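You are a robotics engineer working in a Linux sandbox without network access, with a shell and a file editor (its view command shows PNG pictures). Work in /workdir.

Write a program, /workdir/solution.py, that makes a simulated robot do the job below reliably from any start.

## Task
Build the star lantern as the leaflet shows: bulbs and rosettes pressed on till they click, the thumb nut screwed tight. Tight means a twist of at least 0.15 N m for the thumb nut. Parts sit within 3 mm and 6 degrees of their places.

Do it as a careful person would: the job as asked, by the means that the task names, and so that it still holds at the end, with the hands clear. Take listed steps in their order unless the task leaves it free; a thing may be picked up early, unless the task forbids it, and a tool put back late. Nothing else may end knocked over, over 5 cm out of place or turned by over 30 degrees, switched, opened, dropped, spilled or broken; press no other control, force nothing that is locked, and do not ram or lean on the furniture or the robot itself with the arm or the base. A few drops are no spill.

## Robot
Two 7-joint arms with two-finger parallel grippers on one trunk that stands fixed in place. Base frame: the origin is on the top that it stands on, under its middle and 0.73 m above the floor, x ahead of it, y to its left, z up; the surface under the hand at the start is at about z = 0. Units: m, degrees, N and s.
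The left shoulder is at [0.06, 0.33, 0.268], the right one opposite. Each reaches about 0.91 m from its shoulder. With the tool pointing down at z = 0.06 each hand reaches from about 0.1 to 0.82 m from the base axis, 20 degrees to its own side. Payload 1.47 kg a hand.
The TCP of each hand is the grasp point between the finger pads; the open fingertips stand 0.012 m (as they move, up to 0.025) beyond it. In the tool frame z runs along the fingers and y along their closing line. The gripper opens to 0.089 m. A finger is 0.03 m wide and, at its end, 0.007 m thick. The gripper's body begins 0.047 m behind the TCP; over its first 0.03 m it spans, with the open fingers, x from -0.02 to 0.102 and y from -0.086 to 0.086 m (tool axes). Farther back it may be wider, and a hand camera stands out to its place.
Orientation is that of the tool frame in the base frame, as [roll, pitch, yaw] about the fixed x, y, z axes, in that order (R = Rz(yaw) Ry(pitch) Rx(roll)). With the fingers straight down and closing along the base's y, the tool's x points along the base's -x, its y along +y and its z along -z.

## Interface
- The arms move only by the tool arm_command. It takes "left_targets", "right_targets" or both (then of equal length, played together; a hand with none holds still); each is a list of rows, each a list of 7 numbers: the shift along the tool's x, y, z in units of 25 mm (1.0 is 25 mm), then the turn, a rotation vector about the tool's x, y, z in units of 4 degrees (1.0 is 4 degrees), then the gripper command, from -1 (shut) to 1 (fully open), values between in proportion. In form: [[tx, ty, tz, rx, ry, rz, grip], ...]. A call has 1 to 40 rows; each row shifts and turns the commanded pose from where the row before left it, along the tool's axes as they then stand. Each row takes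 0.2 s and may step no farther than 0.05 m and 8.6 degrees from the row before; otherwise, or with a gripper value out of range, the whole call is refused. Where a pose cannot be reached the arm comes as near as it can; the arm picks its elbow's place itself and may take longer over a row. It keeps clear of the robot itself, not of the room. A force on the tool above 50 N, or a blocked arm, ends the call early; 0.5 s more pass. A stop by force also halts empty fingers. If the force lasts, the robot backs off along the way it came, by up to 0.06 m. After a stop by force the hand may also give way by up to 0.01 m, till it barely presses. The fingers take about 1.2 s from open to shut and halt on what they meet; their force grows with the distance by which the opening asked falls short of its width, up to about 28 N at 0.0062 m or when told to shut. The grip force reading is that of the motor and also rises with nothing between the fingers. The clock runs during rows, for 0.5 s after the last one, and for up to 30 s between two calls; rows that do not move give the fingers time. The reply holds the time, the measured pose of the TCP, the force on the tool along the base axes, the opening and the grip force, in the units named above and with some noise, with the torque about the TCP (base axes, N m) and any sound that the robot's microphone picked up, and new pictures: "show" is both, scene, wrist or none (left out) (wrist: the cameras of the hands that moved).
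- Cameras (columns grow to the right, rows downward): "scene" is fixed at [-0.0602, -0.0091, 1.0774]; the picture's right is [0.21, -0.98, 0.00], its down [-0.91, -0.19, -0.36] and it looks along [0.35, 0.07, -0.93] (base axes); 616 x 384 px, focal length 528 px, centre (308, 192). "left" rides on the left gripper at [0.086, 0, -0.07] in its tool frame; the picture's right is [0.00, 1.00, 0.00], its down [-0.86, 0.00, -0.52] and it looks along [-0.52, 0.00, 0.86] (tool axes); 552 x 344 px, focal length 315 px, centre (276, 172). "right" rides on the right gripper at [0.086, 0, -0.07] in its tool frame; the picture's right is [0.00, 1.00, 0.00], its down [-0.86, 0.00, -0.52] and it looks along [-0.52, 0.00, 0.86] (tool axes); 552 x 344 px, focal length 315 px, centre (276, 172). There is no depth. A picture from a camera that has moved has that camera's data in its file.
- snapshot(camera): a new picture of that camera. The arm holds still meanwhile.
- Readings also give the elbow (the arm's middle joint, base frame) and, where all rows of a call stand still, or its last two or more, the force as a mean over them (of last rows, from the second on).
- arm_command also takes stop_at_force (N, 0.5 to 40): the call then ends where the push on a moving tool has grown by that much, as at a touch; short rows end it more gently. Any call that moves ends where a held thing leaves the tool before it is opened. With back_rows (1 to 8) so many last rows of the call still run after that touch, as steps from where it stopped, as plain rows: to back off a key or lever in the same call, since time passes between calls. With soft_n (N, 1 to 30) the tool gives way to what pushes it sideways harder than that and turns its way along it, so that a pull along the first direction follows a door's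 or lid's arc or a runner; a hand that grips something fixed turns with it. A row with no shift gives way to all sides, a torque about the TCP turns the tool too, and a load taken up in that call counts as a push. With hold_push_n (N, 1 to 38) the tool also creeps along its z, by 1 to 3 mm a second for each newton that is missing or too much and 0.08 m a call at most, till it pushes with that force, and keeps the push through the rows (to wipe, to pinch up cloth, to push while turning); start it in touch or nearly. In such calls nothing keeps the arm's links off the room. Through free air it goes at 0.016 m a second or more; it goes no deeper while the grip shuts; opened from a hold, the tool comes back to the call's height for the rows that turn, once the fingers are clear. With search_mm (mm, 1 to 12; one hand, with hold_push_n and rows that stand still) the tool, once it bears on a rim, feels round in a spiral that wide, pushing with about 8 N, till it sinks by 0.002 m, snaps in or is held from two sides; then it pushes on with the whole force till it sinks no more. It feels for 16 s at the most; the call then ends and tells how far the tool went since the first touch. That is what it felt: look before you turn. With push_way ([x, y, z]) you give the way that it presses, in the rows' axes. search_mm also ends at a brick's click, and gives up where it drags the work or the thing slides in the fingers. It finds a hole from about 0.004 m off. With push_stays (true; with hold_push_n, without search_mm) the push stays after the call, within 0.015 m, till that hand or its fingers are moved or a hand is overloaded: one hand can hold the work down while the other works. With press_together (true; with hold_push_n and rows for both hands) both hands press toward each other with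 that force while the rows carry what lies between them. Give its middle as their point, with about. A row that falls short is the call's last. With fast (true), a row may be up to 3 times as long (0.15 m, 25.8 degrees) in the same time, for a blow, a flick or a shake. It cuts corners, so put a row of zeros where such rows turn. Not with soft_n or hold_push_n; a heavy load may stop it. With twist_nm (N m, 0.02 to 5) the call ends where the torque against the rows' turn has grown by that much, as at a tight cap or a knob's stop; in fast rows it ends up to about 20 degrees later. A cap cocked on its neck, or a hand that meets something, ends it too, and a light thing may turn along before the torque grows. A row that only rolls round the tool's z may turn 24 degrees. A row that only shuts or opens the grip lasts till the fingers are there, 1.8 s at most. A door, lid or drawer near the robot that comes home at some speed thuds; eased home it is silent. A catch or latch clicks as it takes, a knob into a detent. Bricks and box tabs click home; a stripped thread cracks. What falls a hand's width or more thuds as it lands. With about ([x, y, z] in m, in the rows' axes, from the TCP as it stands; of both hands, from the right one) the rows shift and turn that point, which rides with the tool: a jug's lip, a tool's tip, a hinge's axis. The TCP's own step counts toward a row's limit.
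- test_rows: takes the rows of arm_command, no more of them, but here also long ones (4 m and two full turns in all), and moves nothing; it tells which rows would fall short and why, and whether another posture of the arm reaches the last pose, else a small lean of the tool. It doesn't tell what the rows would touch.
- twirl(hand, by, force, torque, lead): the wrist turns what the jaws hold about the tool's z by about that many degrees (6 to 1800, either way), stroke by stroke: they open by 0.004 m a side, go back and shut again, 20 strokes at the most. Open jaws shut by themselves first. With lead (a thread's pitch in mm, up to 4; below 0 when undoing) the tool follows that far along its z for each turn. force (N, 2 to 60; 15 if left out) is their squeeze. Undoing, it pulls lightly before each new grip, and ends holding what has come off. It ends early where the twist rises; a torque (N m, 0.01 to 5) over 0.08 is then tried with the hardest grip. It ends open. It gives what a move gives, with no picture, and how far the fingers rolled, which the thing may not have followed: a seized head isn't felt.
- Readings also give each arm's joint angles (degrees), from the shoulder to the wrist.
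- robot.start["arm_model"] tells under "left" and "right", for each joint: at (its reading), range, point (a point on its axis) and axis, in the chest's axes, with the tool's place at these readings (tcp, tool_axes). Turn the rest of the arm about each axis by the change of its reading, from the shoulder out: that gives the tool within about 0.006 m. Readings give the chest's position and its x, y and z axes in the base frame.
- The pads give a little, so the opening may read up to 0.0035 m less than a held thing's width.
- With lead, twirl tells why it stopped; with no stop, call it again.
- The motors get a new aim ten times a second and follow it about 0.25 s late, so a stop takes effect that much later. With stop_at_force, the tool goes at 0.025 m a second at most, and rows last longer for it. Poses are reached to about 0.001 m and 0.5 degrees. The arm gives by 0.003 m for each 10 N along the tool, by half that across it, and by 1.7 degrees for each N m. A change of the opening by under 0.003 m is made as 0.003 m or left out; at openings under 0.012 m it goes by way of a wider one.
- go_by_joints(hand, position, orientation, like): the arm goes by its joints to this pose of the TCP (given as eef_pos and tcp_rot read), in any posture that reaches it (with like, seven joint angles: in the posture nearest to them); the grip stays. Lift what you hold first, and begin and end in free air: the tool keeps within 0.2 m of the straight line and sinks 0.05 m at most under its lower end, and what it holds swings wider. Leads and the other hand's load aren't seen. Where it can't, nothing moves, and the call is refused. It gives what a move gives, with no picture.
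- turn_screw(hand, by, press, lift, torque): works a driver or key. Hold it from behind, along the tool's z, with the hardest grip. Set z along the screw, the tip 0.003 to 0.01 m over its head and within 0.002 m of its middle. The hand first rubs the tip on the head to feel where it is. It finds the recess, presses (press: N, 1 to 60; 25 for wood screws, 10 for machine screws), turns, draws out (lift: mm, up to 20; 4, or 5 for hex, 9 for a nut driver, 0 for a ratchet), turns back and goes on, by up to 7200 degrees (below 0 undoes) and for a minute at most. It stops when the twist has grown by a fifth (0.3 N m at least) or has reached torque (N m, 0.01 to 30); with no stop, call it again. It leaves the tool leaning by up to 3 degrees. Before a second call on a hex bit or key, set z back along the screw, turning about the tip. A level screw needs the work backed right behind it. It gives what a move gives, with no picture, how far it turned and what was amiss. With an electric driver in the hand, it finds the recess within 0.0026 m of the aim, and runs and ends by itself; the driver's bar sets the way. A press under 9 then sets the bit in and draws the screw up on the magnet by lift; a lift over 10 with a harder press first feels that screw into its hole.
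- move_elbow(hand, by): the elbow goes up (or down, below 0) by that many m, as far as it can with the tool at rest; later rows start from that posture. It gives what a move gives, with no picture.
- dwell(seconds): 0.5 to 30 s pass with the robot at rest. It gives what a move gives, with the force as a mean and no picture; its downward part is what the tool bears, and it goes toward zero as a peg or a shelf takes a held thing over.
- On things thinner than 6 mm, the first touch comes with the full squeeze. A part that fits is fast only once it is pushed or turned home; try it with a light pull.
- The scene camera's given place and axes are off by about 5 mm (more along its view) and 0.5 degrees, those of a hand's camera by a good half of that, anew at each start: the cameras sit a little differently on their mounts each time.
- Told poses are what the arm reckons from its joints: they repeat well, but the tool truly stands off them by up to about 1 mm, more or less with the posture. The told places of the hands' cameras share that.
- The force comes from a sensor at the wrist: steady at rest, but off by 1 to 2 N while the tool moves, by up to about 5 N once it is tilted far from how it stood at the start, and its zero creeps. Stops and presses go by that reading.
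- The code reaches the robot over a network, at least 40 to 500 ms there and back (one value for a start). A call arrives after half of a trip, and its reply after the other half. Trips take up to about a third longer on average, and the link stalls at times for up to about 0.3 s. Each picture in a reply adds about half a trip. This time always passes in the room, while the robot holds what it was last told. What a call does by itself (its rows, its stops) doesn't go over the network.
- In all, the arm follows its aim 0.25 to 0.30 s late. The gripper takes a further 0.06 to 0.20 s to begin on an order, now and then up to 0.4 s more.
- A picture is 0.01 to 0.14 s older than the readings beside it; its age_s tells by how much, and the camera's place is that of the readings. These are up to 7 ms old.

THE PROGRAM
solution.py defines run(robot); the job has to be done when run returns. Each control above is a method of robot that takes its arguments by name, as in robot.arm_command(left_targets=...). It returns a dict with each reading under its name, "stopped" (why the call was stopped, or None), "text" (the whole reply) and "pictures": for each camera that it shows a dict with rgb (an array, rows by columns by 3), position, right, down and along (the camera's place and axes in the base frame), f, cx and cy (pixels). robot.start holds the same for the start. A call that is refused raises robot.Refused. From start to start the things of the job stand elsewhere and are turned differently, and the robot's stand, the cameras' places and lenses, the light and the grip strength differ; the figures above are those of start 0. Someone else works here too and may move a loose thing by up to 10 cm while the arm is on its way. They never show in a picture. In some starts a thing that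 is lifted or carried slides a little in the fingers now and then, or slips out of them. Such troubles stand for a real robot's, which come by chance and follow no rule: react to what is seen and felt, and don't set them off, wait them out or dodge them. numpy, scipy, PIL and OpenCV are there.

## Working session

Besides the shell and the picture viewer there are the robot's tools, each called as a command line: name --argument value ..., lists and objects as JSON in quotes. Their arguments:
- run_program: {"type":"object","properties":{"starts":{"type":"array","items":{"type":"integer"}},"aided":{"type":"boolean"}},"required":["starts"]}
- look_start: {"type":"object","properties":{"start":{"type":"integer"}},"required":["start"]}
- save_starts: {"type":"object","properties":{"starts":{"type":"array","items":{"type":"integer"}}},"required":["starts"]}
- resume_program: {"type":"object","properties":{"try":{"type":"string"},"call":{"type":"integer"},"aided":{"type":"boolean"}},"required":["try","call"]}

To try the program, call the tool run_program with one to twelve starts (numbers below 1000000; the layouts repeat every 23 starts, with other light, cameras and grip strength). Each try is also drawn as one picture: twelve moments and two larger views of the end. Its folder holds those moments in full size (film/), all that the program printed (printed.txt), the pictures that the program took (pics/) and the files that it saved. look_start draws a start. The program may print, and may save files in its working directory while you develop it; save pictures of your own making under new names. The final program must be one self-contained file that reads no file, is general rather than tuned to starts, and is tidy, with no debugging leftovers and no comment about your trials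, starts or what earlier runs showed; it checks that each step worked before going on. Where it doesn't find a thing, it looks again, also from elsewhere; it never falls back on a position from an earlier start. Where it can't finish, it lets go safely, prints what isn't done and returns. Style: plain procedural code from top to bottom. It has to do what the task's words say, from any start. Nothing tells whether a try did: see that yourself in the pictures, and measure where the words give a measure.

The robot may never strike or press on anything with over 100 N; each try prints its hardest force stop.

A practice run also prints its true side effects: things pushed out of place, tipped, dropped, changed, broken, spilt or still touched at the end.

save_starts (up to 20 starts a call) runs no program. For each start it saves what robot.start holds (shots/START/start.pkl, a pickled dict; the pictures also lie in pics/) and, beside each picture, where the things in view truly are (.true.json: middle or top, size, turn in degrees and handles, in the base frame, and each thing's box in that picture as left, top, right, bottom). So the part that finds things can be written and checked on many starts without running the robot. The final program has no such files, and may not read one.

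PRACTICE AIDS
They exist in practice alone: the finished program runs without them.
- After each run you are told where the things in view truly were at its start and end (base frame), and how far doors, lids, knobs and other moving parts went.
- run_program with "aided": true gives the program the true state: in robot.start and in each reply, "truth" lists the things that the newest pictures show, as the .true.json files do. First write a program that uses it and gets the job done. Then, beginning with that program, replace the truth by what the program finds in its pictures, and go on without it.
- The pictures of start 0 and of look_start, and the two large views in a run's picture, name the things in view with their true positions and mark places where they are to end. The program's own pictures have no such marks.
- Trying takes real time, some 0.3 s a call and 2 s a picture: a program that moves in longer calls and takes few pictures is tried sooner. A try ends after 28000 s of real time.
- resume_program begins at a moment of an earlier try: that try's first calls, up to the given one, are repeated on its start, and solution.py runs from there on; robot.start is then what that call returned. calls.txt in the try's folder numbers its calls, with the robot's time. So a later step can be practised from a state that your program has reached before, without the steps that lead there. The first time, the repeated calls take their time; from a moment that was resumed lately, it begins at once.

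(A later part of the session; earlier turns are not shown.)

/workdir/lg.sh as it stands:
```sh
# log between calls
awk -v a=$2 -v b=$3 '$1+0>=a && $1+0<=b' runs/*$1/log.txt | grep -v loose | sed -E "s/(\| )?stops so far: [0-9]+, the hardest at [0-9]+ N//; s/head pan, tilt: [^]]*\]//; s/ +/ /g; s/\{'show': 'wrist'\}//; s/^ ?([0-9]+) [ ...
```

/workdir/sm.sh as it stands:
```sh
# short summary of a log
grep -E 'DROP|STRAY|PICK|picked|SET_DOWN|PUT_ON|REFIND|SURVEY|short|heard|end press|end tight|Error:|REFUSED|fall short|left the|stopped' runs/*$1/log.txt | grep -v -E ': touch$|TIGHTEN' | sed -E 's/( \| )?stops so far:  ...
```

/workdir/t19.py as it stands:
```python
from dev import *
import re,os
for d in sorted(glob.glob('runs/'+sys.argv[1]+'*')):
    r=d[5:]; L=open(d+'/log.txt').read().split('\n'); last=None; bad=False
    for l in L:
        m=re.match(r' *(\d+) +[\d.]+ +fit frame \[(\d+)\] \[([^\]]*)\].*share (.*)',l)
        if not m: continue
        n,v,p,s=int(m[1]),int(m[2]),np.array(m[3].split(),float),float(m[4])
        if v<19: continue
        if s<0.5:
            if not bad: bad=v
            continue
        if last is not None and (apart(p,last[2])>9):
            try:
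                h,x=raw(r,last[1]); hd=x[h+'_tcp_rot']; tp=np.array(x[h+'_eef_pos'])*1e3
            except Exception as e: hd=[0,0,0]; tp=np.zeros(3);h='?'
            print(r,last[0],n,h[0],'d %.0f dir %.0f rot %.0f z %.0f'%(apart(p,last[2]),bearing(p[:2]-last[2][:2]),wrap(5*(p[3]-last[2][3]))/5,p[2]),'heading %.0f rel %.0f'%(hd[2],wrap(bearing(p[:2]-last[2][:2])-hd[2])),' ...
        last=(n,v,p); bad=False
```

run_program --starts '[52,53,54,55,56,57,58,60,61,62,63,65]'

```text
start 52: the program ran to its end; ended at 1470 s after 803 calls; force stops 0; side effects: none; picture: runs/030_start52/film.png
truly, at the start (base frame, m): lantern frame middle [0.356, 0.003, 0.029], turned -91.0 degrees; star point middle [0.257, -0.187, 0.019], turned -178.0 degrees; star point middle [0.371, -0.451, 0.019], turned -12.0 degrees; star point middle [0.181, -0.387, 0.019], turned -143.0 degrees; star point middle [0.419, -0.218, 0.019], turned -124.0 degrees; star point middle [0.594, -0.292, 0.019], turned -75.0 degrees; centre disc middle [0.306, -0.286, 0.006], turned -91.0 degrees; plug-in bulb middle [0.211, 0.098, 0.007], turned -95.0 degrees; rosette middle [0.426, 0.155, 0.009], turned -109.0 degrees; plug-in bulb middle [0.183, 0.285, 0.007], turned 112.0 degrees; rosette middle [0.196, 0.147, 0.009], turned 6.0 degrees; plug-in bulb middle [0.538, 0.293, 0.007], turned -11.0 degrees; rosette middle [0.408, 0.31, 0.009], turned 55.0 degrees; plug-in bulb middle [0.286, 0.18, 0.007], turned 92.0 degrees; rosette middle [0.57, 0.342, 0.009], turned -169.0 degrees; plug-in bulb middle [0.155, 0.082, 0.007], turned -7.0 degrees
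truly, at the end (base frame, m): lantern frame middle [0.349, 0.011, 0.029], turned -74.0 degrees; star point middle [0.284, 0.029, 0.025], turned 160.0 degrees; star point middle [0.399, 0.025, 0.025], turned 16.0 degrees; star point middle [0.343, 0.068, 0.025], turned 88.0 degrees; star point middle [0.304, -0.039, 0.025], turned -128.0 degrees; star point middle [0.374, -0.041, 0.025], turned -56.0 degrees; centre disc middle [0.341, 0.008, 0.039], turned -36.0 degrees; rosette middle [0.256, -0.016, 0.015], turned -48.0 degrees; rosette middle [0.394, 0.078, 0.015], turned -2.0 degrees; rosette middle [0.291, 0.082, 0.015], turned -76.0 degrees; rosette middle [0.423, -0.021, 0.015], turned -69.0 degrees; rosette middle [0.338, -0.079, 0.015], turned -154.0 degrees; thumb nut middle [0.34, 0.009, 0.057], turned -158.0 degrees; lower pole middle [0.332, 0.543, 0.042], turned -91.0 degrees; slotted hub middle [0.25, 0.45, 0.011], turned -91.0 degrees; upper pole middle [0.422, 0.542, 0.063], turned -91.0 degrees
The lantern is built.
filled 17 cpu 71

start 53: the program ran to its end; ended at 2313 s after 1265 calls; force stops 0; side effects: none; picture: runs/030_start53/film.png
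truly, at the start (base frame, m): lantern frame middle [0.31, -0.084, 0.029], turned 168.0 degrees; star point middle [0.478, -0.37, 0.019], turned -4.0 degrees; star point middle [0.449, -0.283, 0.019], turned -164.0 degrees; star point middle [0.2, -0.435, 0.019], turned -35.0 degrees; star point middle [0.218, -0.304, 0.019], turned 104.0 degrees; star point middle [0.045, -0.131, 0.019], turned 134.0 degrees; centre disc middle [0.328, -0.387, 0.006], turned 163.0 degrees; plug-in bulb middle [0.218, 0.256, 0.007], turned 24.0 degrees; plug-in bulb middle [0.475, 0.325, 0.007], turned 16.0 degrees; rosette middle [0.224, 0.322, 0.009], turned -149.0 degrees; plug-in bulb middle [0.292, 0.129, 0.007], turned 133.0 degrees; rosette middle [0.393, 0.245, 0.009], turned -179.0 degrees; plug-in bulb middle [0.521, 0.286, 0.007], turned -15.0 degrees; rosette middle [0.315, 0.244, 0.009], turned -95.0 degrees; thumb nut middle [0.558, -0.302, 0.012], turned -51.0 degrees; lantern leaflet middle [0.565, 0.016, 0.133], turned -88.0 degrees
truly, at the end (base frame, m): lantern frame middle [0.3, -0.085, 0.029], turned 147.0 degrees; star point middle [0.272, -0.127, 0.025], turned -123.0 degrees; star point middle [0.246, -0.061, 0.025], turned 164.0 degrees; star point middle [0.361, -0.056, 0.025], turned 21.0 degrees; star point middle [0.343, -0.124, 0.025], turned -51.0 degrees; star point middle [0.302, -0.018, 0.025], turned 93.0 degrees; centre disc middle [0.304, -0.077, 0.039], turned -162.0 degrees; rosette middle [0.25, -0.009, 0.015], turned -146.0 degrees; rosette middle [0.223, -0.109, 0.015], turned -86.0 degrees; rosette middle [0.309, -0.165, 0.015], turned 75.0 degrees; rosette middle [0.353, -0.004, 0.015], turned 65.0 degrees; rosette middle [0.39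, -0.1, 0.015], turned -79.0 degrees; thumb nut middle [0.305, -0.077, 0.057], turned -79.0 degrees; lower pole middle [0.263, 0.527, 0.042], turned -87.0 degrees; upper pole middle [0.353, 0.532, 0.063], turned -87.0 degrees; stand foot middle [0.275, 0.678, 0.021], turned -87.0 degrees
The lantern is built.
filled 17 cpu 136

start 54: the program ran to its end; ended at 1440 s after 907 calls; force stops 0; side effects: none; picture: runs/030_start54/film.png
truly, at the start (base frame, m): lantern frame middle [0.356, 0.085, 0.029], turned -86.0 degrees; star point middle [0.619, -0.136, 0.019], turned 72.0 degrees; star point middle [0.127, -0.061, 0.019], turned -7.0 degrees; star point middle [0.357, -0.306, 0.019], turned -139.0 degrees; star point middle [0.307, -0.131, 0.019], turned -9.0 degrees; star point middle [0.437, -0.118, 0.019], turned -40.0 degrees; centre disc middle [0.116, -0.191, 0.006], turned 71.0 degrees; plug-in bulb middle [0.29, 0.287, 0.007], turned -116.0 degrees; rosette middle [0.105, 0.225, 0.009], turned 33.0 degrees; plug-in bulb middle [0.36, 0.477, 0.007], turned -170.0 degrees; rosette middle [0.191, 0.025, 0.009], turned 109.0 degrees; plug-in bulb middle [0.437, 0.483, 0.007], turned -165.0 degrees; rosette middle [0.394, 0.366, 0.009], turned -39.0 degrees; plug-in bulb middle [0.285, 0.246, 0.007], turned 119.0 degrees; rosette middle [0.236, 0.258, 0.009], turned 16.0 degrees; plug-in bulb middle [0.146, 0.129, 0.007], turned 136.0 degrees
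truly, at the end (base frame, m): lantern frame middle [0.35, 0.086, 0.029], turned -65.0 degrees; star point middle [0.283, 0.095, 0.025], turned 169.0 degrees; star point middle [0.335, 0.143, 0.025], turned 97.0 degrees; star point middle [0.383, 0.038, 0.025], turned -47.0 degrees; star point middle [0.396, 0.108, 0.025], turned 25.0 degrees; star point middle [0.313, 0.031, 0.025], turned -119.0 degrees; centre disc middle [0.342, 0.082, 0.039], turned 119.0 degrees; rosette middle [0.262, 0.046, 0.015], turned 118.0 degrees; rosette middle [0.352, -0.005, 0.015], turned -4.0 degrees; rosette middle [0.385, 0.159, 0.015], turned -40.0 degrees; rosette middle [0.428, 0.066, 0.015], turned 35.0 degrees; rosette middle [0.282, 0.147, 0.015], turned 153.0 degrees; thumb nut middle [0.342, 0.083, 0.057], turned 150.0 degrees; lower pole middle [0.257, 0.636, 0.042], turned -84.0 degrees; slotted hub middle [0.188, 0.532, 0.011], turned -84.0 degrees; upper pole middle [0.347, 0.645, 0.063], turned -84.0 degrees
The lantern is built.
filled 17 cpu 86

start 55: the simulator could not run this start; take another

start 56: the program ran to its end; ended at 1665 s after 882 calls; force stops 0; side effects: none; picture: runs/030_start56/film.png
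truly, at the start (base frame, m): lantern frame middle [0.367, 0.02, 0.029], turned -91.0 degrees; star point middle [0.273, -0.336, 0.019], turned -43.0 degrees; star point middle [0.129, -0.082, 0.019], turned -110.0 degrees; star point middle [0.365, -0.401, 0.019], turned 86.0 degrees; star point middle [0.322, -0.177, 0.019], turned 106.0 degrees; star point middle [0.471, -0.398, 0.019], turned -161.0 degrees; centre disc middle [0.068, -0.236, 0.006], turned -161.0 degrees; plug-in bulb middle [0.113, 0.055, 0.007], turned 136.0 degrees; rosette middle [0.18, 0.172, 0.009], turned -86.0 degrees; plug-in bulb middle [0.439, 0.165, 0.007], turned -97.0 degrees; rosette middle [0.087, 0.171, 0.009], turned -162.0 degrees; plug-in bulb middle [0.485, 0.18, 0.007], turned 103.0 degrees; rosette middle [0.34, 0.404, 0.009], turned 133.0 degrees; plug-in bulb middle [0.211, 0.047, 0.007], turned -175.0 degrees; rosette middle [0.495, 0.318, 0.009], turned -130.0 degrees; thumb nut middle [0.173, -0.209, 0.012], turned -99.0 degrees
truly, at the end (base frame, m): lantern frame middle [0.358, 0.03, 0.029], turned -75.0 degrees; star point middle [0.408, 0.044, 0.025], turned 15.0 degrees; star point middle [0.383, -0.023, 0.025], turned -57.0 degrees; star point middle [0.294, 0.049, 0.025], turned 159.0 degrees; star point middle [0.353, 0.086, 0.025], turned 87.0 degrees; star point middle [0.313, -0.019, 0.025], turned -128.0 degrees; centre disc middle [0.349, 0.028, 0.039], turned 175.0 degrees; rosette middle [0.265, 0.004, 0.015], turned -71.0 degrees; rosette middle [0.346, -0.061, 0.015], turned 137.0 degrees; rosette middle [0.432, -0.004, 0.015], turned -98.0 degrees; rosette middle [0.301, 0.101, 0.015], turned 32.0 degrees; rosette middle [0.405, 0.096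, 0.015], turned -123.0 degrees; thumb nut middle [0.35, 0.027, 0.057], turned -24.0 degrees; lower pole middle [0.36, 0.576, 0.042], turned -92.0 degrees; collar middle [0.27, 0.58, 0.007], turned -92.0 degrees; slotted hub middle [0.277, 0.484, 0.011], turned -92.0 degrees
The lantern is built.
filled 17 cpu 82

start 57: the program ran to its end; ended at 1056 s after 720 calls; force stops 0; side effects: none; picture: runs/030_start57/film.png
truly, at the start (base frame, m): lantern frame middle [0.399, 0.018, 0.029], turned -90.0 degrees; star point middle [0.188, 0.1, 0.019], turned 91.0 degrees; star point middle [0.246, -0.285, 0.019], turned 92.0 degrees; star point middle [0.401, -0.208, 0.019], turned -180.0 degrees; star point middle [0.561, -0.295, 0.019], turned -52.0 degrees; star point middle [0.138, -0.062, 0.019], turned -79.0 degrees; centre disc middle [0.406, -0.332, 0.006], turned -49.0 degrees; plug-in bulb middle [0.382, 0.283, 0.007], turned -118.0 degrees; rosette middle [0.149, 0.201, 0.009], turned 147.0 degrees; plug-in bulb middle [0.347, 0.172, 0.007], turned -38.0 degrees; rosette middle [0.584, 0.304, 0.009], turned 138.0 degrees; plug-in bulb middle [0.381, 0.233, 0.007], turned -124.0 degrees; rosette middle [0.49, 0.288, 0.009], turned 48.0 degrees; plug-in bulb middle [0.46, 0.387, 0.007], turned 91.0 degrees; rosette middle [0.333, 0.374, 0.009], turned 0.0 degrees; plug-in bulb middle [0.265, 0.176, 0.007], turned -130.0 degrees
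truly, at the end (base frame, m): lantern frame middle [0.392, 0.019, 0.029], turned -70.0 degrees; star point middle [0.44, 0.036, 0.025], turned 20.0 degrees; star point middle [0.382, 0.075, 0.025], turned 92.0 degrees; star point middle [0.35, -0.035, 0.025], turned -124.0 degrees; star point middle [0.326, 0.032, 0.025], turned 164.0 degrees; star point middle [0.421, -0.032, 0.025], turned -52.0 degrees; centre disc middle [0.383, 0.015, 0.039], turned 30.0 degrees; rosette middle [0.329, 0.085, 0.015], turned 140.0 degrees; rosette middle [0.433, 0.089, 0.015], turned 89.0 degrees; rosette middle [0.301, -0.015, 0.015], turned -37.0 degrees; rosette middle [0.387, -0.072, 0.015], turned -58.0 degrees; rosette middle [0.468, -0.009, 0.015], turned -17.0 degrees; thumb nut middle [0.384, 0.015, 0.057], turned 19.0 degrees; lower pole middle [0.353, 0.556, 0.042], turned -90.0 degrees; slotted hub middle [0.272, 0.461, 0.011], turned -90.0 degrees; upper pole middle [0.443, 0.555, 0.063], turned -90.0 degrees
The lantern is built.
filled 17 cpu 60

start 58: the program ran to its end; ended at 1231 s after 781 calls; force stops 0; side effects: none; picture: runs/030_start58/film.png
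truly, at the start (base frame, m): lantern frame middle [0.36, 0.073, 0.029], turned -94.0 degrees; star point middle [0.15, -0.168, 0.019], turned -86.0 degrees; star point middle [0.124, 0.093, 0.019], turned -3.0 degrees; star point middle [0.287, -0.276, 0.019], turned -154.0 degrees; star point middle [0.333, -0.137, 0.019], turned 1.0 degrees; star point middle [0.421, -0.278, 0.019], turned 67.0 degrees; centre disc middle [0.161, -0.36, 0.006], turned 145.0 degrees; plug-in bulb middle [0.568, 0.4, 0.007], turned 9.0 degrees; rosette middle [0.381, 0.405, 0.009], turned 95.0 degrees; plug-in bulb middle [0.312, 0.399, 0.007], turned 42.0 degrees; rosette middle [0.411, 0.296, 0.009], turned -135.0 degrees; plug-in bulb middle [0.19, 0.162, 0.007], turned -6.0 degrees; rosette middle [0.237, 0.302, 0.009], turned -155.0 degrees; plug-in bulb middle [0.107, 0.183, 0.007], turned -17.0 degrees; rosette middle [0.391, 0.229, 0.009], turned -178.0 degrees; plug-in bulb middle [0.291, 0.257, 0.007], turned -111.0 degrees
truly, at the end (base frame, m): lantern frame middle [0.353, 0.078, 0.029], turned -77.0 degrees; star point middle [0.376, 0.024, 0.025], turned -59.0 degrees; star point middle [0.289, 0.1, 0.025], turned 157.0 degrees; star point middle [0.305, 0.03, 0.025], turned -131.0 degrees; star point middle [0.404, 0.089, 0.025], turned 12.0 degrees; star point middle [0.35, 0.136, 0.025], turned 85.0 degrees; centre disc middle [0.344, 0.076, 0.039], turned 169.0 degrees; rosette middle [0.402, 0.142, 0.015], turned 9.0 degrees; rosette middle [0.259, 0.056, 0.015], turned -122.0 degrees; rosette middle [0.299, 0.151, 0.015], turned 130.0 degrees; rosette middle [0.426, 0.041, 0.015], turned 126.0 degrees; rosette middle [0.337, -0.012, 0.015], turned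 -149.0 degrees; thumb nut middle [0.345, 0.076, 0.057], turned 19.0 degrees; lower pole middle [0.365, 0.6, 0.042], turned -95.0 degrees; slotted hub middle [0.277, 0.512, 0.011], turned -95.0 degrees; collar middle [0.275, 0.607, 0.007], turned -95.0 degrees
The lantern is built.
filled 17 cpu 69

start 60: the program ran to its end; ended at 1332 s after 768 calls; force stops 0; side effects: none; picture: runs/030_start60/film.png
truly, at the start (base frame, m): lantern frame middle [0.358, -0.074, 0.029], turned -96.0 degrees; star point middle [0.028, -0.209, 0.019], turned 127.0 degrees; star point middle [0.314, -0.452, 0.019], turned -125.0 degrees; star point middle [0.224, -0.468, 0.019], turned 84.0 degrees; star point middle [0.457, -0.536, 0.019], turned -113.0 degrees; star point middle [0.297, -0.297, 0.019], turned 150.0 degrees; centre disc middle [0.11, -0.466, 0.006], turned -178.0 degrees; plug-in bulb middle [0.503, 0.195, 0.007], turned -132.0 degrees; rosette middle [0.269, 0.096, 0.009], turned 129.0 degrees; plug-in bulb middle [0.202, -0.048, 0.007], turned -133.0 degrees; rosette middle [0.179, 0.209, 0.009], turned -50.0 degrees; plug-in bulb middle [0.477, 0.159, 0.007], turned 73.0 degrees; rosette middle [0.361, 0.145, 0.009], turned 39.0 degrees; plug-in bulb middle [0.163, 0.053, 0.007], turned 6.0 degrees; rosette middle [0.412, 0.262, 0.009], turned -144.0 degrees; plug-in bulb middle [0.184, -0.156, 0.007], turned -55.0 degrees
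truly, at the end (base frame, m): lantern frame middle [0.355, -0.079, 0.029], turned -79.0 degrees; star point middle [0.305, -0.125, 0.025], turned -133.0 degrees; star point middle [0.375, -0.133, 0.025], turned -62.0 degrees; star point middle [0.354, -0.021, 0.025], turned 82.0 degrees; star point middle [0.406, -0.07, 0.025], turned 11.0 degrees; star point middle [0.292, -0.055, 0.025], turned 155.0 degrees; centre disc middle [0.347, -0.081, 0.039], turned 3.0 degrees; rosette middle [0.426, -0.118, 0.015], turned 74.0 degrees; rosette middle [0.26, -0.098, 0.015], turned -10.0 degrees; plug-in bulb middle [0.369, -0.123, 0.02], turned -124.0 degrees; rosette middle [0.304, -0.004, 0.015], turned 7.0 degrees; rosette middle [0.406, -0.017, 0.015], turned 82.0 degrees; rosette middle [0.335, -0.168, 0.015], turned 170.0 degrees; thumb nut middle [0.346, -0.081, 0.057], turned -124.0 degrees; lower pole middle [0.377, 0.461, 0.042], turned -96.0 degrees; collar middle [0.288, 0.47, 0.007], turned -96.0 degrees
The lantern is built.
filled 17 cpu 67

start 61: the program ran to its end; ended at 1103 s after 763 calls; force stops 0; side effects: none; picture: runs/030_start61/film.png
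truly, at the start (base frame, m): lantern frame middle [0.388, 0.003, 0.029], turned -97.0 degrees; star point middle [0.337, -0.406, 0.019], turned -88.0 degrees; star point middle [0.522, -0.33, 0.019], turned 31.0 degrees; star point middle [0.238, -0.3, 0.019], turned -159.0 degrees; star point middle [0.355, -0.185, 0.019], turned 18.0 degrees; star point middle [0.227, -0.168, 0.019], turned -78.0 degrees; centre disc middle [0.107, -0.222, 0.006], turned -171.0 degrees; plug-in bulb middle [0.28, 0.193, 0.007], turned 137.0 degrees; rosette middle [0.354, 0.166, 0.009], turned 171.0 degrees; plug-in bulb middle [0.483, 0.32, 0.007], turned -92.0 degrees; rosette middle [0.431, 0.232, 0.009], turned -10.0 degrees; plug-in bulb middle [0.295, 0.238, 0.007], turned 61.0 degrees; rosette middle [0.143, 0.245, 0.009], turned -160.0 degrees; plug-in bulb middle [0.515, 0.27, 0.007], turned -100.0 degrees; rosette middle [0.532, 0.348, 0.009], turned -1.0 degrees; plug-in bulb middle [0.195, 0.348, 0.007], turned 115.0 degrees
truly, at the end (base frame, m): lantern frame middle [0.384, 0.007, 0.029], turned -79.0 degrees; star point middle [0.321, 0.031, 0.025], turned 155.0 degrees; star point middle [0.383, 0.066, 0.025], turned 82.0 degrees; star point middle [0.334, -0.038, 0.025], turned -134.0 degrees; star point middle [0.435, 0.017, 0.025], turned 10.0 degrees; star point middle [0.404, -0.047, 0.025], turned -62.0 degrees; centre disc middle [0.374, 0.006, 0.039], turned -167.0 degrees; rosette middle [0.435, 0.07, 0.015], turned 172.0 degrees; rosette middle [0.289, -0.011, 0.015], turned -45.0 degrees; rosette middle [0.333, 0.083, 0.015], turned 168.0 degrees; rosette middle [0.365, -0.082, 0.015], turned -53.0 degrees; rosette middle [0.455, -0.031, 0.015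], turned 119.0 degrees; thumb nut middle [0.375, 0.006, 0.057], turned -139.0 degrees; slotted hub middle [0.312, 0.453, 0.011], turned -96.0 degrees
The lantern is built.
filled 17 cpu 64

start 62: the simulator could not run this start; take another

start 63: the program ran to its end; ended at 1183 s after 810 calls; force stops 0; side effects: none; picture: runs/030_start63/film.png
truly, at the start (base frame, m): lantern frame middle [0.362, 0.028, 0.029], turned -90.0 degrees; star point middle [0.169, 0.041, 0.019], turned -72.0 degrees; star point middle [0.405, -0.169, 0.019], turned -132.0 degrees; star point middle [0.29, -0.267, 0.019], turned 23.0 degrees; star point middle [0.183, -0.226, 0.019], turned -75.0 degrees; star point middle [0.282, -0.393, 0.019], turned 19.0 degrees; centre disc middle [0.53, -0.341, 0.006], turned -98.0 degrees; plug-in bulb middle [0.392, 0.226, 0.007], turned 24.0 degrees; rosette middle [0.349, 0.378, 0.009], turned -166.0 degrees; plug-in bulb middle [0.124, 0.262, 0.007], turned 73.0 degrees; rosette middle [0.053, 0.201, 0.009], turned 133.0 degrees; plug-in bulb middle [0.187, 0.124, 0.007], turned -11.0 degrees; rosette middle [0.396, 0.291, 0.009], turned 8.0 degrees; plug-in bulb middle [0.552, 0.347, 0.007], turned 41.0 degrees; rosette middle [0.418, 0.378, 0.009], turned -161.0 degrees; plug-in bulb middle [0.178, 0.231, 0.007], turned -30.0 degrees
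truly, at the end (base frame, m): lantern frame middle [0.36, 0.026, 0.029], turned -74.0 degrees; star point middle [0.385, -0.026, 0.025], turned -56.0 degrees; star point middle [0.314, -0.024, 0.025], turned -128.0 degrees; star point middle [0.353, 0.083, 0.025], turned 88.0 degrees; star point middle [0.409, 0.041, 0.025], turned 16.0 degrees; star point middle [0.295, 0.044, 0.025], turned 160.0 degrees; centre disc middle [0.35, 0.024, 0.039], turned -51.0 degrees; rosette middle [0.349, -0.064, 0.015], turned 133.0 degrees; rosette middle [0.302, 0.097, 0.015], turned 136.0 degrees; rosette middle [0.405, 0.093, 0.015], turned -75.0 degrees; rosette middle [0.267, -0.001, 0.015], turned 81.0 degrees; rosette middle [0.434, -0.006, 0.015], turned -80.0 degrees; thumb nut middle [0.351, 0.024, 0.057], turned -51.0 degrees; lower pole middle [0.304, 0.603, 0.042], turned -88.0 degrees; slotted hub middle [0.228, 0.506, 0.011], turned -88.0 degrees; upper pole middle [0.394, 0.606, 0.063], turned -88.0 degrees
The lantern is built.
filled 17 cpu 70

start 65: the program ran to its end; ended at 1138 s after 743 calls; force stops 0; side effects: none; picture: runs/030_start65/film.png
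truly, at the start (base frame, m): lantern frame middle [0.349, -0.024, 0.029], turned -96.0 degrees; star point middle [0.227, -0.231, 0.019], turned -17.0 degrees; star point middle [0.441, -0.362, 0.019], turned 75.0 degrees; star point middle [0.292, -0.418, 0.019], turned 72.0 degrees; star point middle [0.365, -0.193, 0.019], turned 162.0 degrees; star point middle [0.152, -0.115, 0.019], turned -101.0 degrees; centre disc middle [-0.005, -0.236, 0.006], turned 143.0 degrees; plug-in bulb middle [0.333, 0.2, 0.007], turned -111.0 degrees; rosette middle [0.413, 0.347, 0.009], turned -94.0 degrees; plug-in bulb middle [0.396, 0.271, 0.007], turned -60.0 degrees; rosette middle [0.125, -0.011, 0.009], turned 43.0 degrees; plug-in bulb middle [0.287, 0.167, 0.007], turned -110.0 degrees; rosette middle [0.295, 0.345, 0.009], turned 61.0 degrees; plug-in bulb middle [0.347, 0.318, 0.007], turned 112.0 degrees; rosette middle [0.431, 0.131, 0.009], turned 66.0 degrees; plug-in bulb middle [0.166, 0.146, 0.007], turned -146.0 degrees
truly, at the end (base frame, m): lantern frame middle [0.345, -0.02, 0.029], turned -77.0 degrees; star point middle [0.395, -0.009, 0.025], turned 13.0 degrees; star point middle [0.342, 0.037, 0.025], turned 84.0 degrees; star point middle [0.366, -0.074, 0.025], turned -60.0 degrees; star point middle [0.281, 0.001, 0.025], turned 157.0 degrees; star point middle [0.296, -0.067, 0.025], turned -132.0 degrees; centre disc middle [0.335, -0.022, 0.039], turned -61.0 degrees; rosette middle [0.417, -0.057, 0.015], turned -148.0 degrees; rosette middle [0.25, -0.041, 0.015], turned 86.0 degrees; rosette middle [0.328, -0.11, 0.015], turned 56.0 degrees; rosette middle [0.291, 0.053, 0.015], turned 51.0 degrees; rosette middle [0.394, 0.044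, 0.015], turned -59.0 degrees; thumb nut middle [0.336, -0.022, 0.057], turned 81.0 degrees; lower pole middle [0.37, 0.517, 0.042], turned -96.0 degrees; collar middle [0.28, 0.526, 0.007], turned -96.0 degrees; slotted hub middle [0.281, 0.43, 0.011], turned -96.0 degrees
The lantern is built.
filled 17 cpu 62
```

```bash
cd /workdir; for s in 53 56 52 54; do echo "== $s"; bash sm.sh 030_start$s 3000; done
```

```text
== 53
SURVEY 0 REFIND | 76 bul(512,287) l dn | 94 bul(135,5) l dn | 111 bul(375,155) l on s2.9 snap29 | 145 bul(358,362) l dn | 161 bul(330,-280) l on snap4 s-1.1 | 184 bul(467,321) l dn | 202 bul(330,-280) l on s-0.3 s0.1 snap27 | 238 bul(300,123) r dn | 256 bul(240,170) r on s2.8 snap17 | 288 bul(209,251) r dn | 305 bul(390,335) r dn | 322 bul(225,185) r on s2.6 snap28 | 359 sta(459,-280) r on s1.6 | 380 sta(470,-369) r on s4.1 s4.9 dn SLIP@402 413 PICK RESCUE [ 508.3 -317.9 15. ] lean 89 score 0.89 dn | 444 sta(330,-280) l on s0.8 | 466 sta(193,-429) l dn | 483 sta(390,110) l on s1.4 | 505 sta(51,-139) l dn | 521 sta(120,-55) l on s1.7 | 543 sta(219,-310) l dn | 559 sta(360,140) l on s1.4 | 585 ros(315,243) r on REFIND s10.9 s8.2 snap7 s1.2 | 617 ros(394,246) SLIP@627 FAIL 636 PICK RESCUE [290.9 423.6 15. ] lean 163 score 0.55 647 PICK RESCUE [461.9 480.3 15. ] lean 4 score 0.88 SURVEY 0 | 685 ros(225,323) SLIP@696 FAIL 705 PICK RESCUE [249.6 318.3 15. ] lean 172 score 0.97 SLIP@733 754 PICK RESCUE [284.7 421.4 15. ] lean 175 score 0.45 SURVEY 0 800 PICK RESCUE [290. 430.3 15. ] lean 178 score 0.49 SURVEY 0 | 837 ros(148,103) r on s9.4 s2.4 s3.2 snap13 | 862 ros(109,209) r dn | 878 ros(150,95) r on s2.9 snap11 | 901 ros(463,484) FAIL | 912 ros(256,386) FAIL | 915 ros(461,483) FAIL | 921 ros(256,386) FAIL | 927 ros(461,483) FAIL | 937 ros(256,385) l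 dn | 952 ros(330,395) FAIL | 961 ros(330,395) FAIL | 964 ros(330,395) l on s2.9 snap9 | 986 ros(465,484) FAIL 1004 PICK RESCUE [463.5 484.1 15. ] lean 3 score 0.84 lean 6 score 0.85 lean 2 score 0.85 dn | 1076 ros(345,155) l on s3.4 snap12 | 1103 cen(327,-387) r on REFIND s28.2 s1.9 s2.2 | 1141 thu(558,-301) r on s13.3 s14.1 dn | 1167 thu(210,170) r on s12.4 s8.7 seat 0.3 

== 56
SURVEY 0 REFIND | 75 bul(232,416) l dn | 91 bul(375,290) l dn | 107 bul(435,-220) l on s2.9 snap21 | 139 bul(221,49) l dn | 155 bul(435,-220) l on s2.1 snap15 | 186 bul(440,175) l dn | 202 bul(435,-220) l on s2.3 snap18 | 233 bul(488,170) l dn | 250 bul(435,215) l on s2.8 snap22 | 283 bul(120,49) l dn | 299 bul(435,-220) l on s2.5 snap24 | 335 sta(324,-184) l on s1.3 | 356 sta(480,-394) r on s4.6 s6.4 dn | 383 sta(420,-190) r on s2.2 | 403 sta(365,-410) r on s1.9 | 424 sta(266,-331) l dn | 441 sta(345,-280) l on s4.6 s4.1 s2.9 dn | 470 sta(300,-205) l on s1.5 | 490 sta(132,-75) SLIP@499 FAIL 510 PICK RESCUE [133.4 -72.7 15. ] lean 1 score 0.67 dn | 538 sta(150,-85) l on s2.2 s0.3 s1.8 | 564 ros(179,172) r on s2.7 snap10 | 588 ros(495,317) l on s3.2 snap8 | 612 ros(340,404) l on s3.4 snap1 | 632 ros(168,367) l dn | 648 ros(390,275) l on s3.2 snap7 | 673 ros(87,170) r dn refused | 691 ros(330,290) r on s8.2 snap8 s0.9 s1.1 | 717 cen(68,-237) l dn | 738 cen(345,-280) l on s2.0 | 763 thu(174,-208) l dn | 779 thu(345,-265) l on s8.6 seat 0.31 

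== 52
SURVEY 0 REFIND | 75 bul(530,293) l dn | 91 bul(195,-115) l dn | 108 bul(195,-115) l on s5.2 s1.4 s1.8 snap24 | 142 bul(212,90) FAIL | 147 bul(147,86) r dn | 162 bul(360,230) r on s2.9 snap33 | 195 bul(289,170) FAIL | 206 bul(190,276) r dn | 223 bul(360,230) r dn | 239 bul(330,260) r on s3.3 snap23 | 271 bul(251,246) r dn | 287 bul(360,230) r dn | 303 bul(360,230) r on s2.3 snap31 | 336 bul(210,109) r dn refused | 355 bul(285,185) refused r on s3.1 snap26 | 393 sta(264,-187) l on s1.4 | 415 sta(421,-213) l on s1.3 | 436 sta(360,-448) r on s1.9 | 459 sta(590,-286) r on s1.8 | 482 sta(185,-381) l dn | 499 sta(405,-205) l on s1.2 | 524 ros(196,146) r on s3.0 snap9 | 548 ros(300,384) l on s3.2 snap8 | 573 ros(426,154) l on s7.0 s8.0 dn | 599 ros(225,-175) l on s2.6 snap8 | 620 ros(409,309) l on s3.7 snap10 | 642 ros(570,341) l on s3.4 snap10 | 669 cen(306,-285) l on s1.0 | 695 thu(108,-113) l on s8.8 seat 0.29 

== 54
SURVEY 0 REFIND | 75 bul(370,479) l dn | 92 bul(450,-220) l on s2.4 snap25 | 124 bul(446,487) FAIL | 136 bul(291,294) r dn | 153 bul(405,-205) l dn | 170 bul(450,-220) l on s1.3 s1.8 snap25 | 204 bul(290,236) r dn | 221 bul(375,275) l dn | 239 bul(420,260) l on s2.0 snap19 | 271 bul(153,121) 282 . arm_c r [137.1 137.8 71.2] F [0.1, -0.4, -0.4] w 13.9 right hand out of reach, approached as far as the arm can: row 2 (row 2: the arm r dn | 289 bul(120,110) r on s2.3 snap26 | 323 bul(468,410) l dn | 340 bul(420,260) l dn | 356 bul(450,-220) l on s0.8 s1.4 snap32 | 395 sta(299,-129) l on s1.5 | 416 sta(364,-300) l on s1.6 | 437 sta(432,-112) l on s1.1 | 458 sta(120,-63) l on s1.3 | 479 sta(616,-144) r on s5.8 s6.2 dn SLIP@504 515 PICK RESCUE [119.5 -17. 15. ] lean 136 score 0.95 dn 551 PICK RESCUE [ 438.1 -102.1 15. ] lean 93 score 0.88 dn | 580 sta(420,-160)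 l on s0.8 | 606 ros(394,366) l on s3.3 snap18 | 629 ros(192,324) r dn | 646 ros(390,290) r on snap1 s-0.3 s-0.7 | 669 ros(236,258) r dn | 685 ros(390,-130) r on s3.0 snap10 | 709 ros(192,23) r on s6.2 s0.6 s1.6 snap10 | 733 ros(104,223) r dn | 749 ros(120,110) r on s3.5 snap8 | 775 cen(116,-191) l dn | 793 cen(195,-115) l on s1.4 | 818 thu(300,-209) l on s7.3 seat 0.29 
```

```bash
cd /workdir && for s in 57 58 60 61 63 65; do echo "== $s"; bash sm.sh 030_start$s 3000 | sed -E 's/\| [0-9]+ [a-z]+\([-0-9,]+\) [lr] (dn|on( s[0-9.]+)*( snap[0-9]+)?) ?(\||$)/|/g;s/\| [0-9]+ [a-z]+\([-0-9,]+\) [lr] (dn|on( s[0-9.]+)*( snap[0-9]+)?) ?(\||$)/|/g'; done; python3 t19.py 030
```

```text
== 57
SURVEY 0 REFIND | 140 bul(339,177) l dn | 156 bul(255,-145) l on snap2 s-0.5 | 243 bul(255,-145) l on snap3 s-0.5 s0.3 | 337 sta(285,-160) l on s0.9 | 423 sta(555,-290) r on s0.8 | 522 ros(585,304) l on s3.2 snap8 | 619 thu(446,-136) r on s9.1 seat 0.3 

== 58
SURVEY 0 REFIND | 142 bul(435,-130) l on s2.3 snap16 | 241 bul(304,395) l dn | 325 bul(465,380) l on s2.8 snap18 | 425 sta(150,-156) l dn | 509 ros(408,295) l on s7.3 s1.3 s2.2 snap12 | 598 ros(390,320) l on s7.0 s1.4 s1.9 snap13 | 628 cen(163,-362) FAIL | 675 thu(219,-70) r on s8.1 seat 0.29000000000000004 

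== 60
SURVEY 0 REFIND | 143 bul(450,80) l on s2.8 snap16 | 227 bul(175,-148) FAIL | 305 bul(120,125) r on s3.0 snap27 | 406 sta(317,-445) r on s1.2 | 492 ros(265,95) r on s2.8 snap9 | 582 ros(179,210) r dn | 665 thu(434,-276) r on s9.3 seat 0.28 

== 61
SURVEY 0 REFIND | 145 bul(150,-25) l on s2.4 snap25 | 248 bul(300,290) r on s1.6 snap16 | 351 sta(221,-157) l on s1.2 | 435 sta(330,-235) l on s1.6 | 529 ros(498,198) r on s3.2 snap7 | 624 cen(112,-223) l dn | 666 thu(449,-193) l on s8.2 seat 0.29000000000000004 

== 63
SURVEY 0 REFIND | 143 bul(240,185) r on s2.4 snap30 | 242 bul(121,251) 250 . arm_c r [140.7 251.4 33.4] F [-0.1, 0.6, -2.7] w 28.8 {'stop_at_force': 4} right hand out of reach, approached as far as the arm can:  FAIL | 322 bul(122,252) r dn | 408 sta(195,-145) l on s1.4 | 493 sta(273,-397) r dn | 583 ros(395,291) l on s6.2 s1.1 s1.9 snap12 | 630 ros(52,200) r dn refused | 703 thu(514,-268) r on s8.6 seat 0.23 

== 65
SURVEY 0 REFIND | 139 bul(420,245) l on s3.2 snap24 | 239 bul(210,155) r on s3.1 snap23 | 346 sta(405,230) l on s1.2 | 431 sta(152,-108) l on s1.2 | 531 ros(124,-11) l on s3.3 snap9 | 617 cen(330,215) r on s1.1 | 642 thu(379,-267) r on s8.8 seat 0.28 
```

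```bash
cd /workdir && bash lg.sh 030_start53 617 630 170; echo ...; bash lg.sh 030_start53 690 698 170; echo ...;  bash lg.sh 030_start53 722 735 170; echo ...; bash lg.sh 030_start53 901 921 170;  echo ...; bash lg.sh 030_start53 952 968 170
```

```text
617 r [393.3 -98.9 141. ] F [0.4, 0.3, -0.4] w 43.2 
617 end put_on None
617 PICK rosette [394.8 246. -0. 0. 0. 0. ]
617 ranked 320 -> 44 [('r', 1.55, 0, None)]
617 ranked 336 -> 180 [('r', 0.12, 195, 0)]
618 r [393.7 -98.6 141.8] F [0.6, 0.3, -0.2] w 47.3 
619 . go_by r [394.5 246.3 140.3] F [0.4, 0.3, 0.3] w 47.3 [ 58 45 3 67 -2 69 -134] 
621 r [394.8 245.8 140.2] F [0.7, 0.1, 0.0] w 47.3  
621 view 122 right
621 fit rosette [122] [392.7 245.2 -0. 30.2 0. 0. ] moved [ 0.1 -0.3 -0. 30.2 0. 0. ] share 0.82
621 ranked 1 -> 1 [('r', 0.01, 195, 0)]
622 r [392.6 245.3 54.8] F [0.6, 0.2, -0.1] w 47.3 
623 r [392.6 245.4 54.8] F [0.5, 0.2, -0.1] w 47.3  
623 view 123 right
623 fit rosette [122, 123] [392.3 245.3 -0.1 69.9 0. 0. ] moved [-0.4 0.2 -0.1 39.7 0. 0. ] share 0.87
624 r [391.5 244.8 26.8] F [0.5, 0.3, 0.2] w 47.3 {'stop_at_force': 4} 
625 r [391.7 245. 27.3] F [0.6, 0.4, 0.5] w 36.4 
626 r [393.3 245.1 54.3] F [0.6, 0.6, -0.1] w 36.4 
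627 r [392.9 245.2 140.6] F [0.7, 0.2, -0.2] w 3.7 stopped in row 6 (right hand): the held thing left the tool; the commanded pose is now the measured one
628 r [392.9 245.3 140.4] F [0.7, 0.2, -0.4] w 43.2 
628 picked None FAILED
628 SEARCH rosette [0.4 0.2 0. ]
628 ranked 144 -> 93 [('l', 0.34, None, None)]
629 . go_by r [ 492.4 -314.5 369.6] F [0.5, 0.6, 0.0] w 43.2 [ 1 -8 1 103 -1 86 -67] 
630 . go_by r [ 212.3 -546. 408.9] F [0.7, 0.3, 0.1] w 43.2 [-55 -38 0 120 0 98 0] 
...
690 r [262.6 313.2 140.4] F [0.8, 0.5, 0.1] w 47.3  
690 view 142 right
690 fit rosette [142] [224.6 322.2 -0. -8.6 0. 0. ] moved [ 0.1 0. -0. -8.6 0. 0. ] share 0.91
690 ranked 1 -> 1 [('r', 0.13, 345, -20)]
691 r [232.4 320.1 58.1] F [0.5, 0.8, 0.4] w 47.3 
692 r [232.3 320.2 57.9] F [0.5, 0.6, 0.2] w 47.3  
692 view 143 right
692 fit rosette [142, 143] [224.9 322.2 -0.2 -13.1 0. 0. ] moved [ 0.2 -0. -0.1 -4.5 0. 0. ] share 0.80
693 r [223.3 322.4 30. ] F [0.6, 0.7, 0.3] w 47.3 {'stop_at_force': 4} 
694 r [223.6 322.6 30.5] F [0.5, 0.4, 0.4] w 36.7 
695 r [232.5 320.1 57.8] F [0.4, 0.7, 0.0] w 36.7 
696 r [260.8 312.1 139.9] F [0.5, 0.4, 0.5] w 0.0 stopped in row 6 (right hand): the held thing left the tool; the commanded pose is now the measured one
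697 r [260.8 312.1 139.9] F [0.4, 0.6, 0.0] w 43.2 
697 picked None FAILED
697 SEARCH rosette [0.3 0.3 0. ]
697 ranked 144 -> 89 [('l', 0.43, None, None)]
698 . go_by r [ 429.4 -297.4 379.7] F [0.7, 0.4, 0.1] w 43.2 [ 5 -20 0 112 0 88 38] 
...
722 . go_by r [253. 305.2 168. ] F [0.5, 0.5, 0.0] w 14.3 [ 73 38 -1 74 4 64 145] 
724 r [253. 305.2 168. ] F [0.6, 0.5, 0.1] w 14.3  
724 view 149 right
724 STRAY rosette [146, 147, 148, 149] [248.4 318.4 9.4] [ 247.9 317.5 17.3 -112.5 7.9 -178.9] lean 172 score 0.97
724 ranked 1058 -> 270 [('l', 14.07, None, None)]
725 l [309. 421. 408.7] F [-0.1, 0.3, 0.1] w 46.9 
726 . go_by r [ 212. -547.1 409.1] F [0.6, 0.5, -0.1] w 14.3 [-55 -38 0 120 0 98 0] 
727 . go_by l [296. 326. 139.7] F [0.0, 0.2, 0.4] w 46.9 [ -2 -22 0 152 3 70 20] 
729 l [265.3 321.1 57.5] F [-0.2, 0.4, 0.6] w 46.9 
730 l [256.1 320.2 30.4] F [-0.5, 0.3, 0.5] w 46.9 {'stop_at_force': 4} 
731 l [256.1 320.2 30.6] F [-0.6, 0.4, 0.7] w 36.0 
732 l [264.9 322.1 57.1] F [-0.8, 0.2, 0.4] w 36.0 
733 l [281.9 324.9 101.8] F [-0.4, 0.4, 0.7] w 0.0 stopped in row 4 (left hand): the held thing left the tool; the commanded pose is now the measured one
734 l [281.9 325. 101.7] F [-0.4, 0.3, 0.4] w 42.8 
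734 ranked 144 -> 90 [('r', 0.54, None, None)]
735 . go_by l [212.1 547.5 408.9] F [0.0, 0.3, 0.3] w 42.8 [-55 -38 0 120 0 98 0] 
...
901 r [355.7 -1.8 141. ] F [0.4, 0.5, -0.1] w 43.2 
901 end put_on None
901 PICK rosette [463.3 484.5 0. 0. 0. 0. ]
901 ranked 160 -> 24 [('r', 1.81, 0, None)]
901 ranked 336 -> 69 [('l', 0.28, 45, 0)]
902 l [212.2 547.7 408.9] F [-0.3, 0.2, 0.1] w 46.9 
903 . go_by r [ 212.2 -547.3 408.8] F [0.5, 0.4, 0.2] w 43.2 [-55 -38 0 120 0 98 0] 
904 . go_by l [404.6 463.2 380. ] F [-0.4, 0.6, 0.0] w 46.9 [-21 -20 0 112 0 88 24] 
905 . go_by l [463. 484.7 139.9] F [-0.5, 0.3, -0.1] w 46.9 [-20 0 -1 133 0 48 24] 
907 l [463. 484.8 140. ] F [-0.6, 0.2, -0.1] w 46.9  
907 view 190 left
907 fit rosette [190] [461.9 483.4 0. -32.3 0. 0. ] moved [ 1.1 1.2 0. -32.3 0. 0. ] share 0.70
907 ranked 1 -> 1 [('l', 0.0, 45, 0)]
908 l [462.1 484. 54.8] F [-1.8, 0.1, 2.1] w 46.9 
909 l [461.5 483.8 54.3] F [-0.7, 0.4, 0.1] w 46.9  
909 view 191 left
909 fit rosette [190, 191] [462.2 483.6 0. -41.6 0. 0. ] moved [ 0.2 0.2 0. -9.3 0. 0. ] share 0.69
910 l [462. 483.6 54. ] F [-0.7, 0.0, 0.3] w 46.9 {'stop_at_force': 4} stopped in row 3 (left hand): touch
911 l [462. 483.7 54. ] F [-1.3, 0.4, 0.3] w 46.9 
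912 l [461.9 482.4 139.6] F [-0.5, 0.3, 0.0] w 46.9 
912 picked None FAILED
912 PICK rosette [256.8 386.6 0. 0. 0. 0. ]
912 ranked 160 -> 24 [('l', 1.58, 0, None)]
912 ranked 336 -> 71 [('l', 3.89, 15, -20)]
913 . go_by l [293.1 396.1 140. ] F [-0.3, 0.5, 0.0] w 46.9 [-15 -21 -1 151 -1 70 0] 
915 l [293.3 396.2 139.9] F [-0.4, 0.6, 0.0] w 46.9  
915 view 192 left
915 fit rosette [192] [256.5 386.6 -0. 14.1 0. 0. ] moved [ 0.3 0.2 -0. 14.1 0. 0. ] share 0.96
915 ranked 1 -> 0 []
915 picked None FAILED
915 PICK rosette [461.9 483.4 0. -32.3 0. 0. ]
915 ranked 160 -> 24 [('l', 1.57, 0, None)]
915 ranked 336 -> 70 [('l', 0.04, 30, 0)]
916 . go_by l [462.3 483.7 139.5] F [-0.7, 0.5, 0.1] w 46.9 [-18 0 -3 133 0 48 9] 
918 l [462.1 483.5 139.8] F [-0.4, 0.3, 0.1] w 46.9  
918 view 193 left
918 fit rosette [193] [461.9 483.4 -0. 22.8 0. 0. ] moved [ 0.2 0.1 -0. 22.8 0. 0. ] share 0.84
918 ranked 1 -> 1 [('l', 0.01, 30, 0)]
919 l [463.1 484.9 61.3] F [-6.6, 0.0, 11.5] w 46.9 
920 l [463.3 484.6 60.4] F [-6.8, -0.5, 10.9] w 46.9 
921 l [461.7 483.1 140. ] F [-0.6, 0.6, 0.2] w 46.9 
921 picked None FAILED
921 PICK rosette [256.5 386.6 -0. 14.1 0. 0. ]
921 ranked 160 -> 24 [('l', 1.58, 0, None)]
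921 ranked 336 -> 38 [('r', 4.78, 315, -20)]
...
952 l [328.8 394.2 140.8] F [-0.2, 0.6, -0.2] w 43.5 
952 end set_down None
952 PICK rosette [330. 395. 0. 47.7 0. 0. ]
952 ranked 160 -> 24 [('l', 1.58, 0, None)]
952 ranked 336 -> 126 [('l', 0.5, 30, 0)]
953 l [328.9 394.2 140.5] F [-0.4, 0.5, 0.0] w 47.6 
954 . go_by l [329.9 395.3 139.6] F [-0.5, 0.7, 0.2] w 47.6 [-14 -32 0 162 0 51 17] 
956 l [330. 395.4 139.7] F [-0.4, 0.7, 0.2] w 47.6  
956 view 199 left
956 fit rosette [199] [330.4 395.2 0. 41.8 0. 0. ] moved [ 0.4 0.2 0. -5.9 0. 0. ] share 0.87
956 ranked 1 -> 1 [('l', 0.47, 30, 0)]
957 l [330.6 394.8 54.4] F [-0.5, 0.8, 0.3] w 47.6 
958 l [330.4 394.8 54.5] F [-0.7, 0.8, 0.3] w 47.6  
958 view 200 left
958 fit rosette [199, 200] [330.2 395. 0.2 40.4 0. 0. ] moved [-0.2 -0.2 0.2 -1.4 0. 0. ] share 0.82
959 l [331. 395. 31.7] F [-0.8, 0.4, 1.3] w 47.6 {'stop_at_force': 4} stopped in row 7 (left hand): touch
960 l [329.5 395.4 54.4] F [-0.8, 0.5, -0.1] w 47.6 
961 l [329.5 395.3 140. ] F [-0.3, 0.4, 0.1] w 47.6 
961 picked None FAILED
961 PICK rosette [330.4 395.2 0. 41.8 0. 0. ]
961 ranked 160 -> 24 [('l', 1.57, 0, None)]
961 ranked 336 -> 125 [('l', 0.5, 45, 0)]
962 . go_by l [330.6 395.2 140.4] F [-0.7, 0.5, -0.1] w 47.6 [-14 -32 0 162 0 51 32] 
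964 l [330.6 395.3 140.4] F [-0.8, 0.5, -0.1] w 47.6  
964 view 201 left
964 fit rosette [201] [330.5 395. 0. 13.6 0. 0. ] moved [ 0.4 0.4 0. 13.6 0. 0. ] share 0.82
964 ranked 1 -> 0 []
964 picked None FAILED
964 PICK rosette [330.5 395. 0. 13.6 0. 0. ]
964 ranked 160 -> 24 [('l', 1.57, 0, None)]
964 ranked 336 -> 35 [('l', 1.16, 135, 0)]
965 . go_by l [330.7 395.3 140.1] F [-0.6, 0.4, 0.0] w 47.6 [-16 -32 2 162 2 50 120] 
967 l [330.8 395.3 140.1] F [-0.6, 0.6, 0.0] w 47.6  
967 view 202 left
967 fit rosette [202] [330.9 395.1 0. 13.2 0. 0. ] moved [-0.2 0. 0. 13.2 0. 0. ] share 0.79
967 ranked 1 -> 1 [('l', 0.47, 135, 0)]
968 l [331.2 395.1 54.7] F [-0.4, 0.4, 0.3] w 47.6 
```

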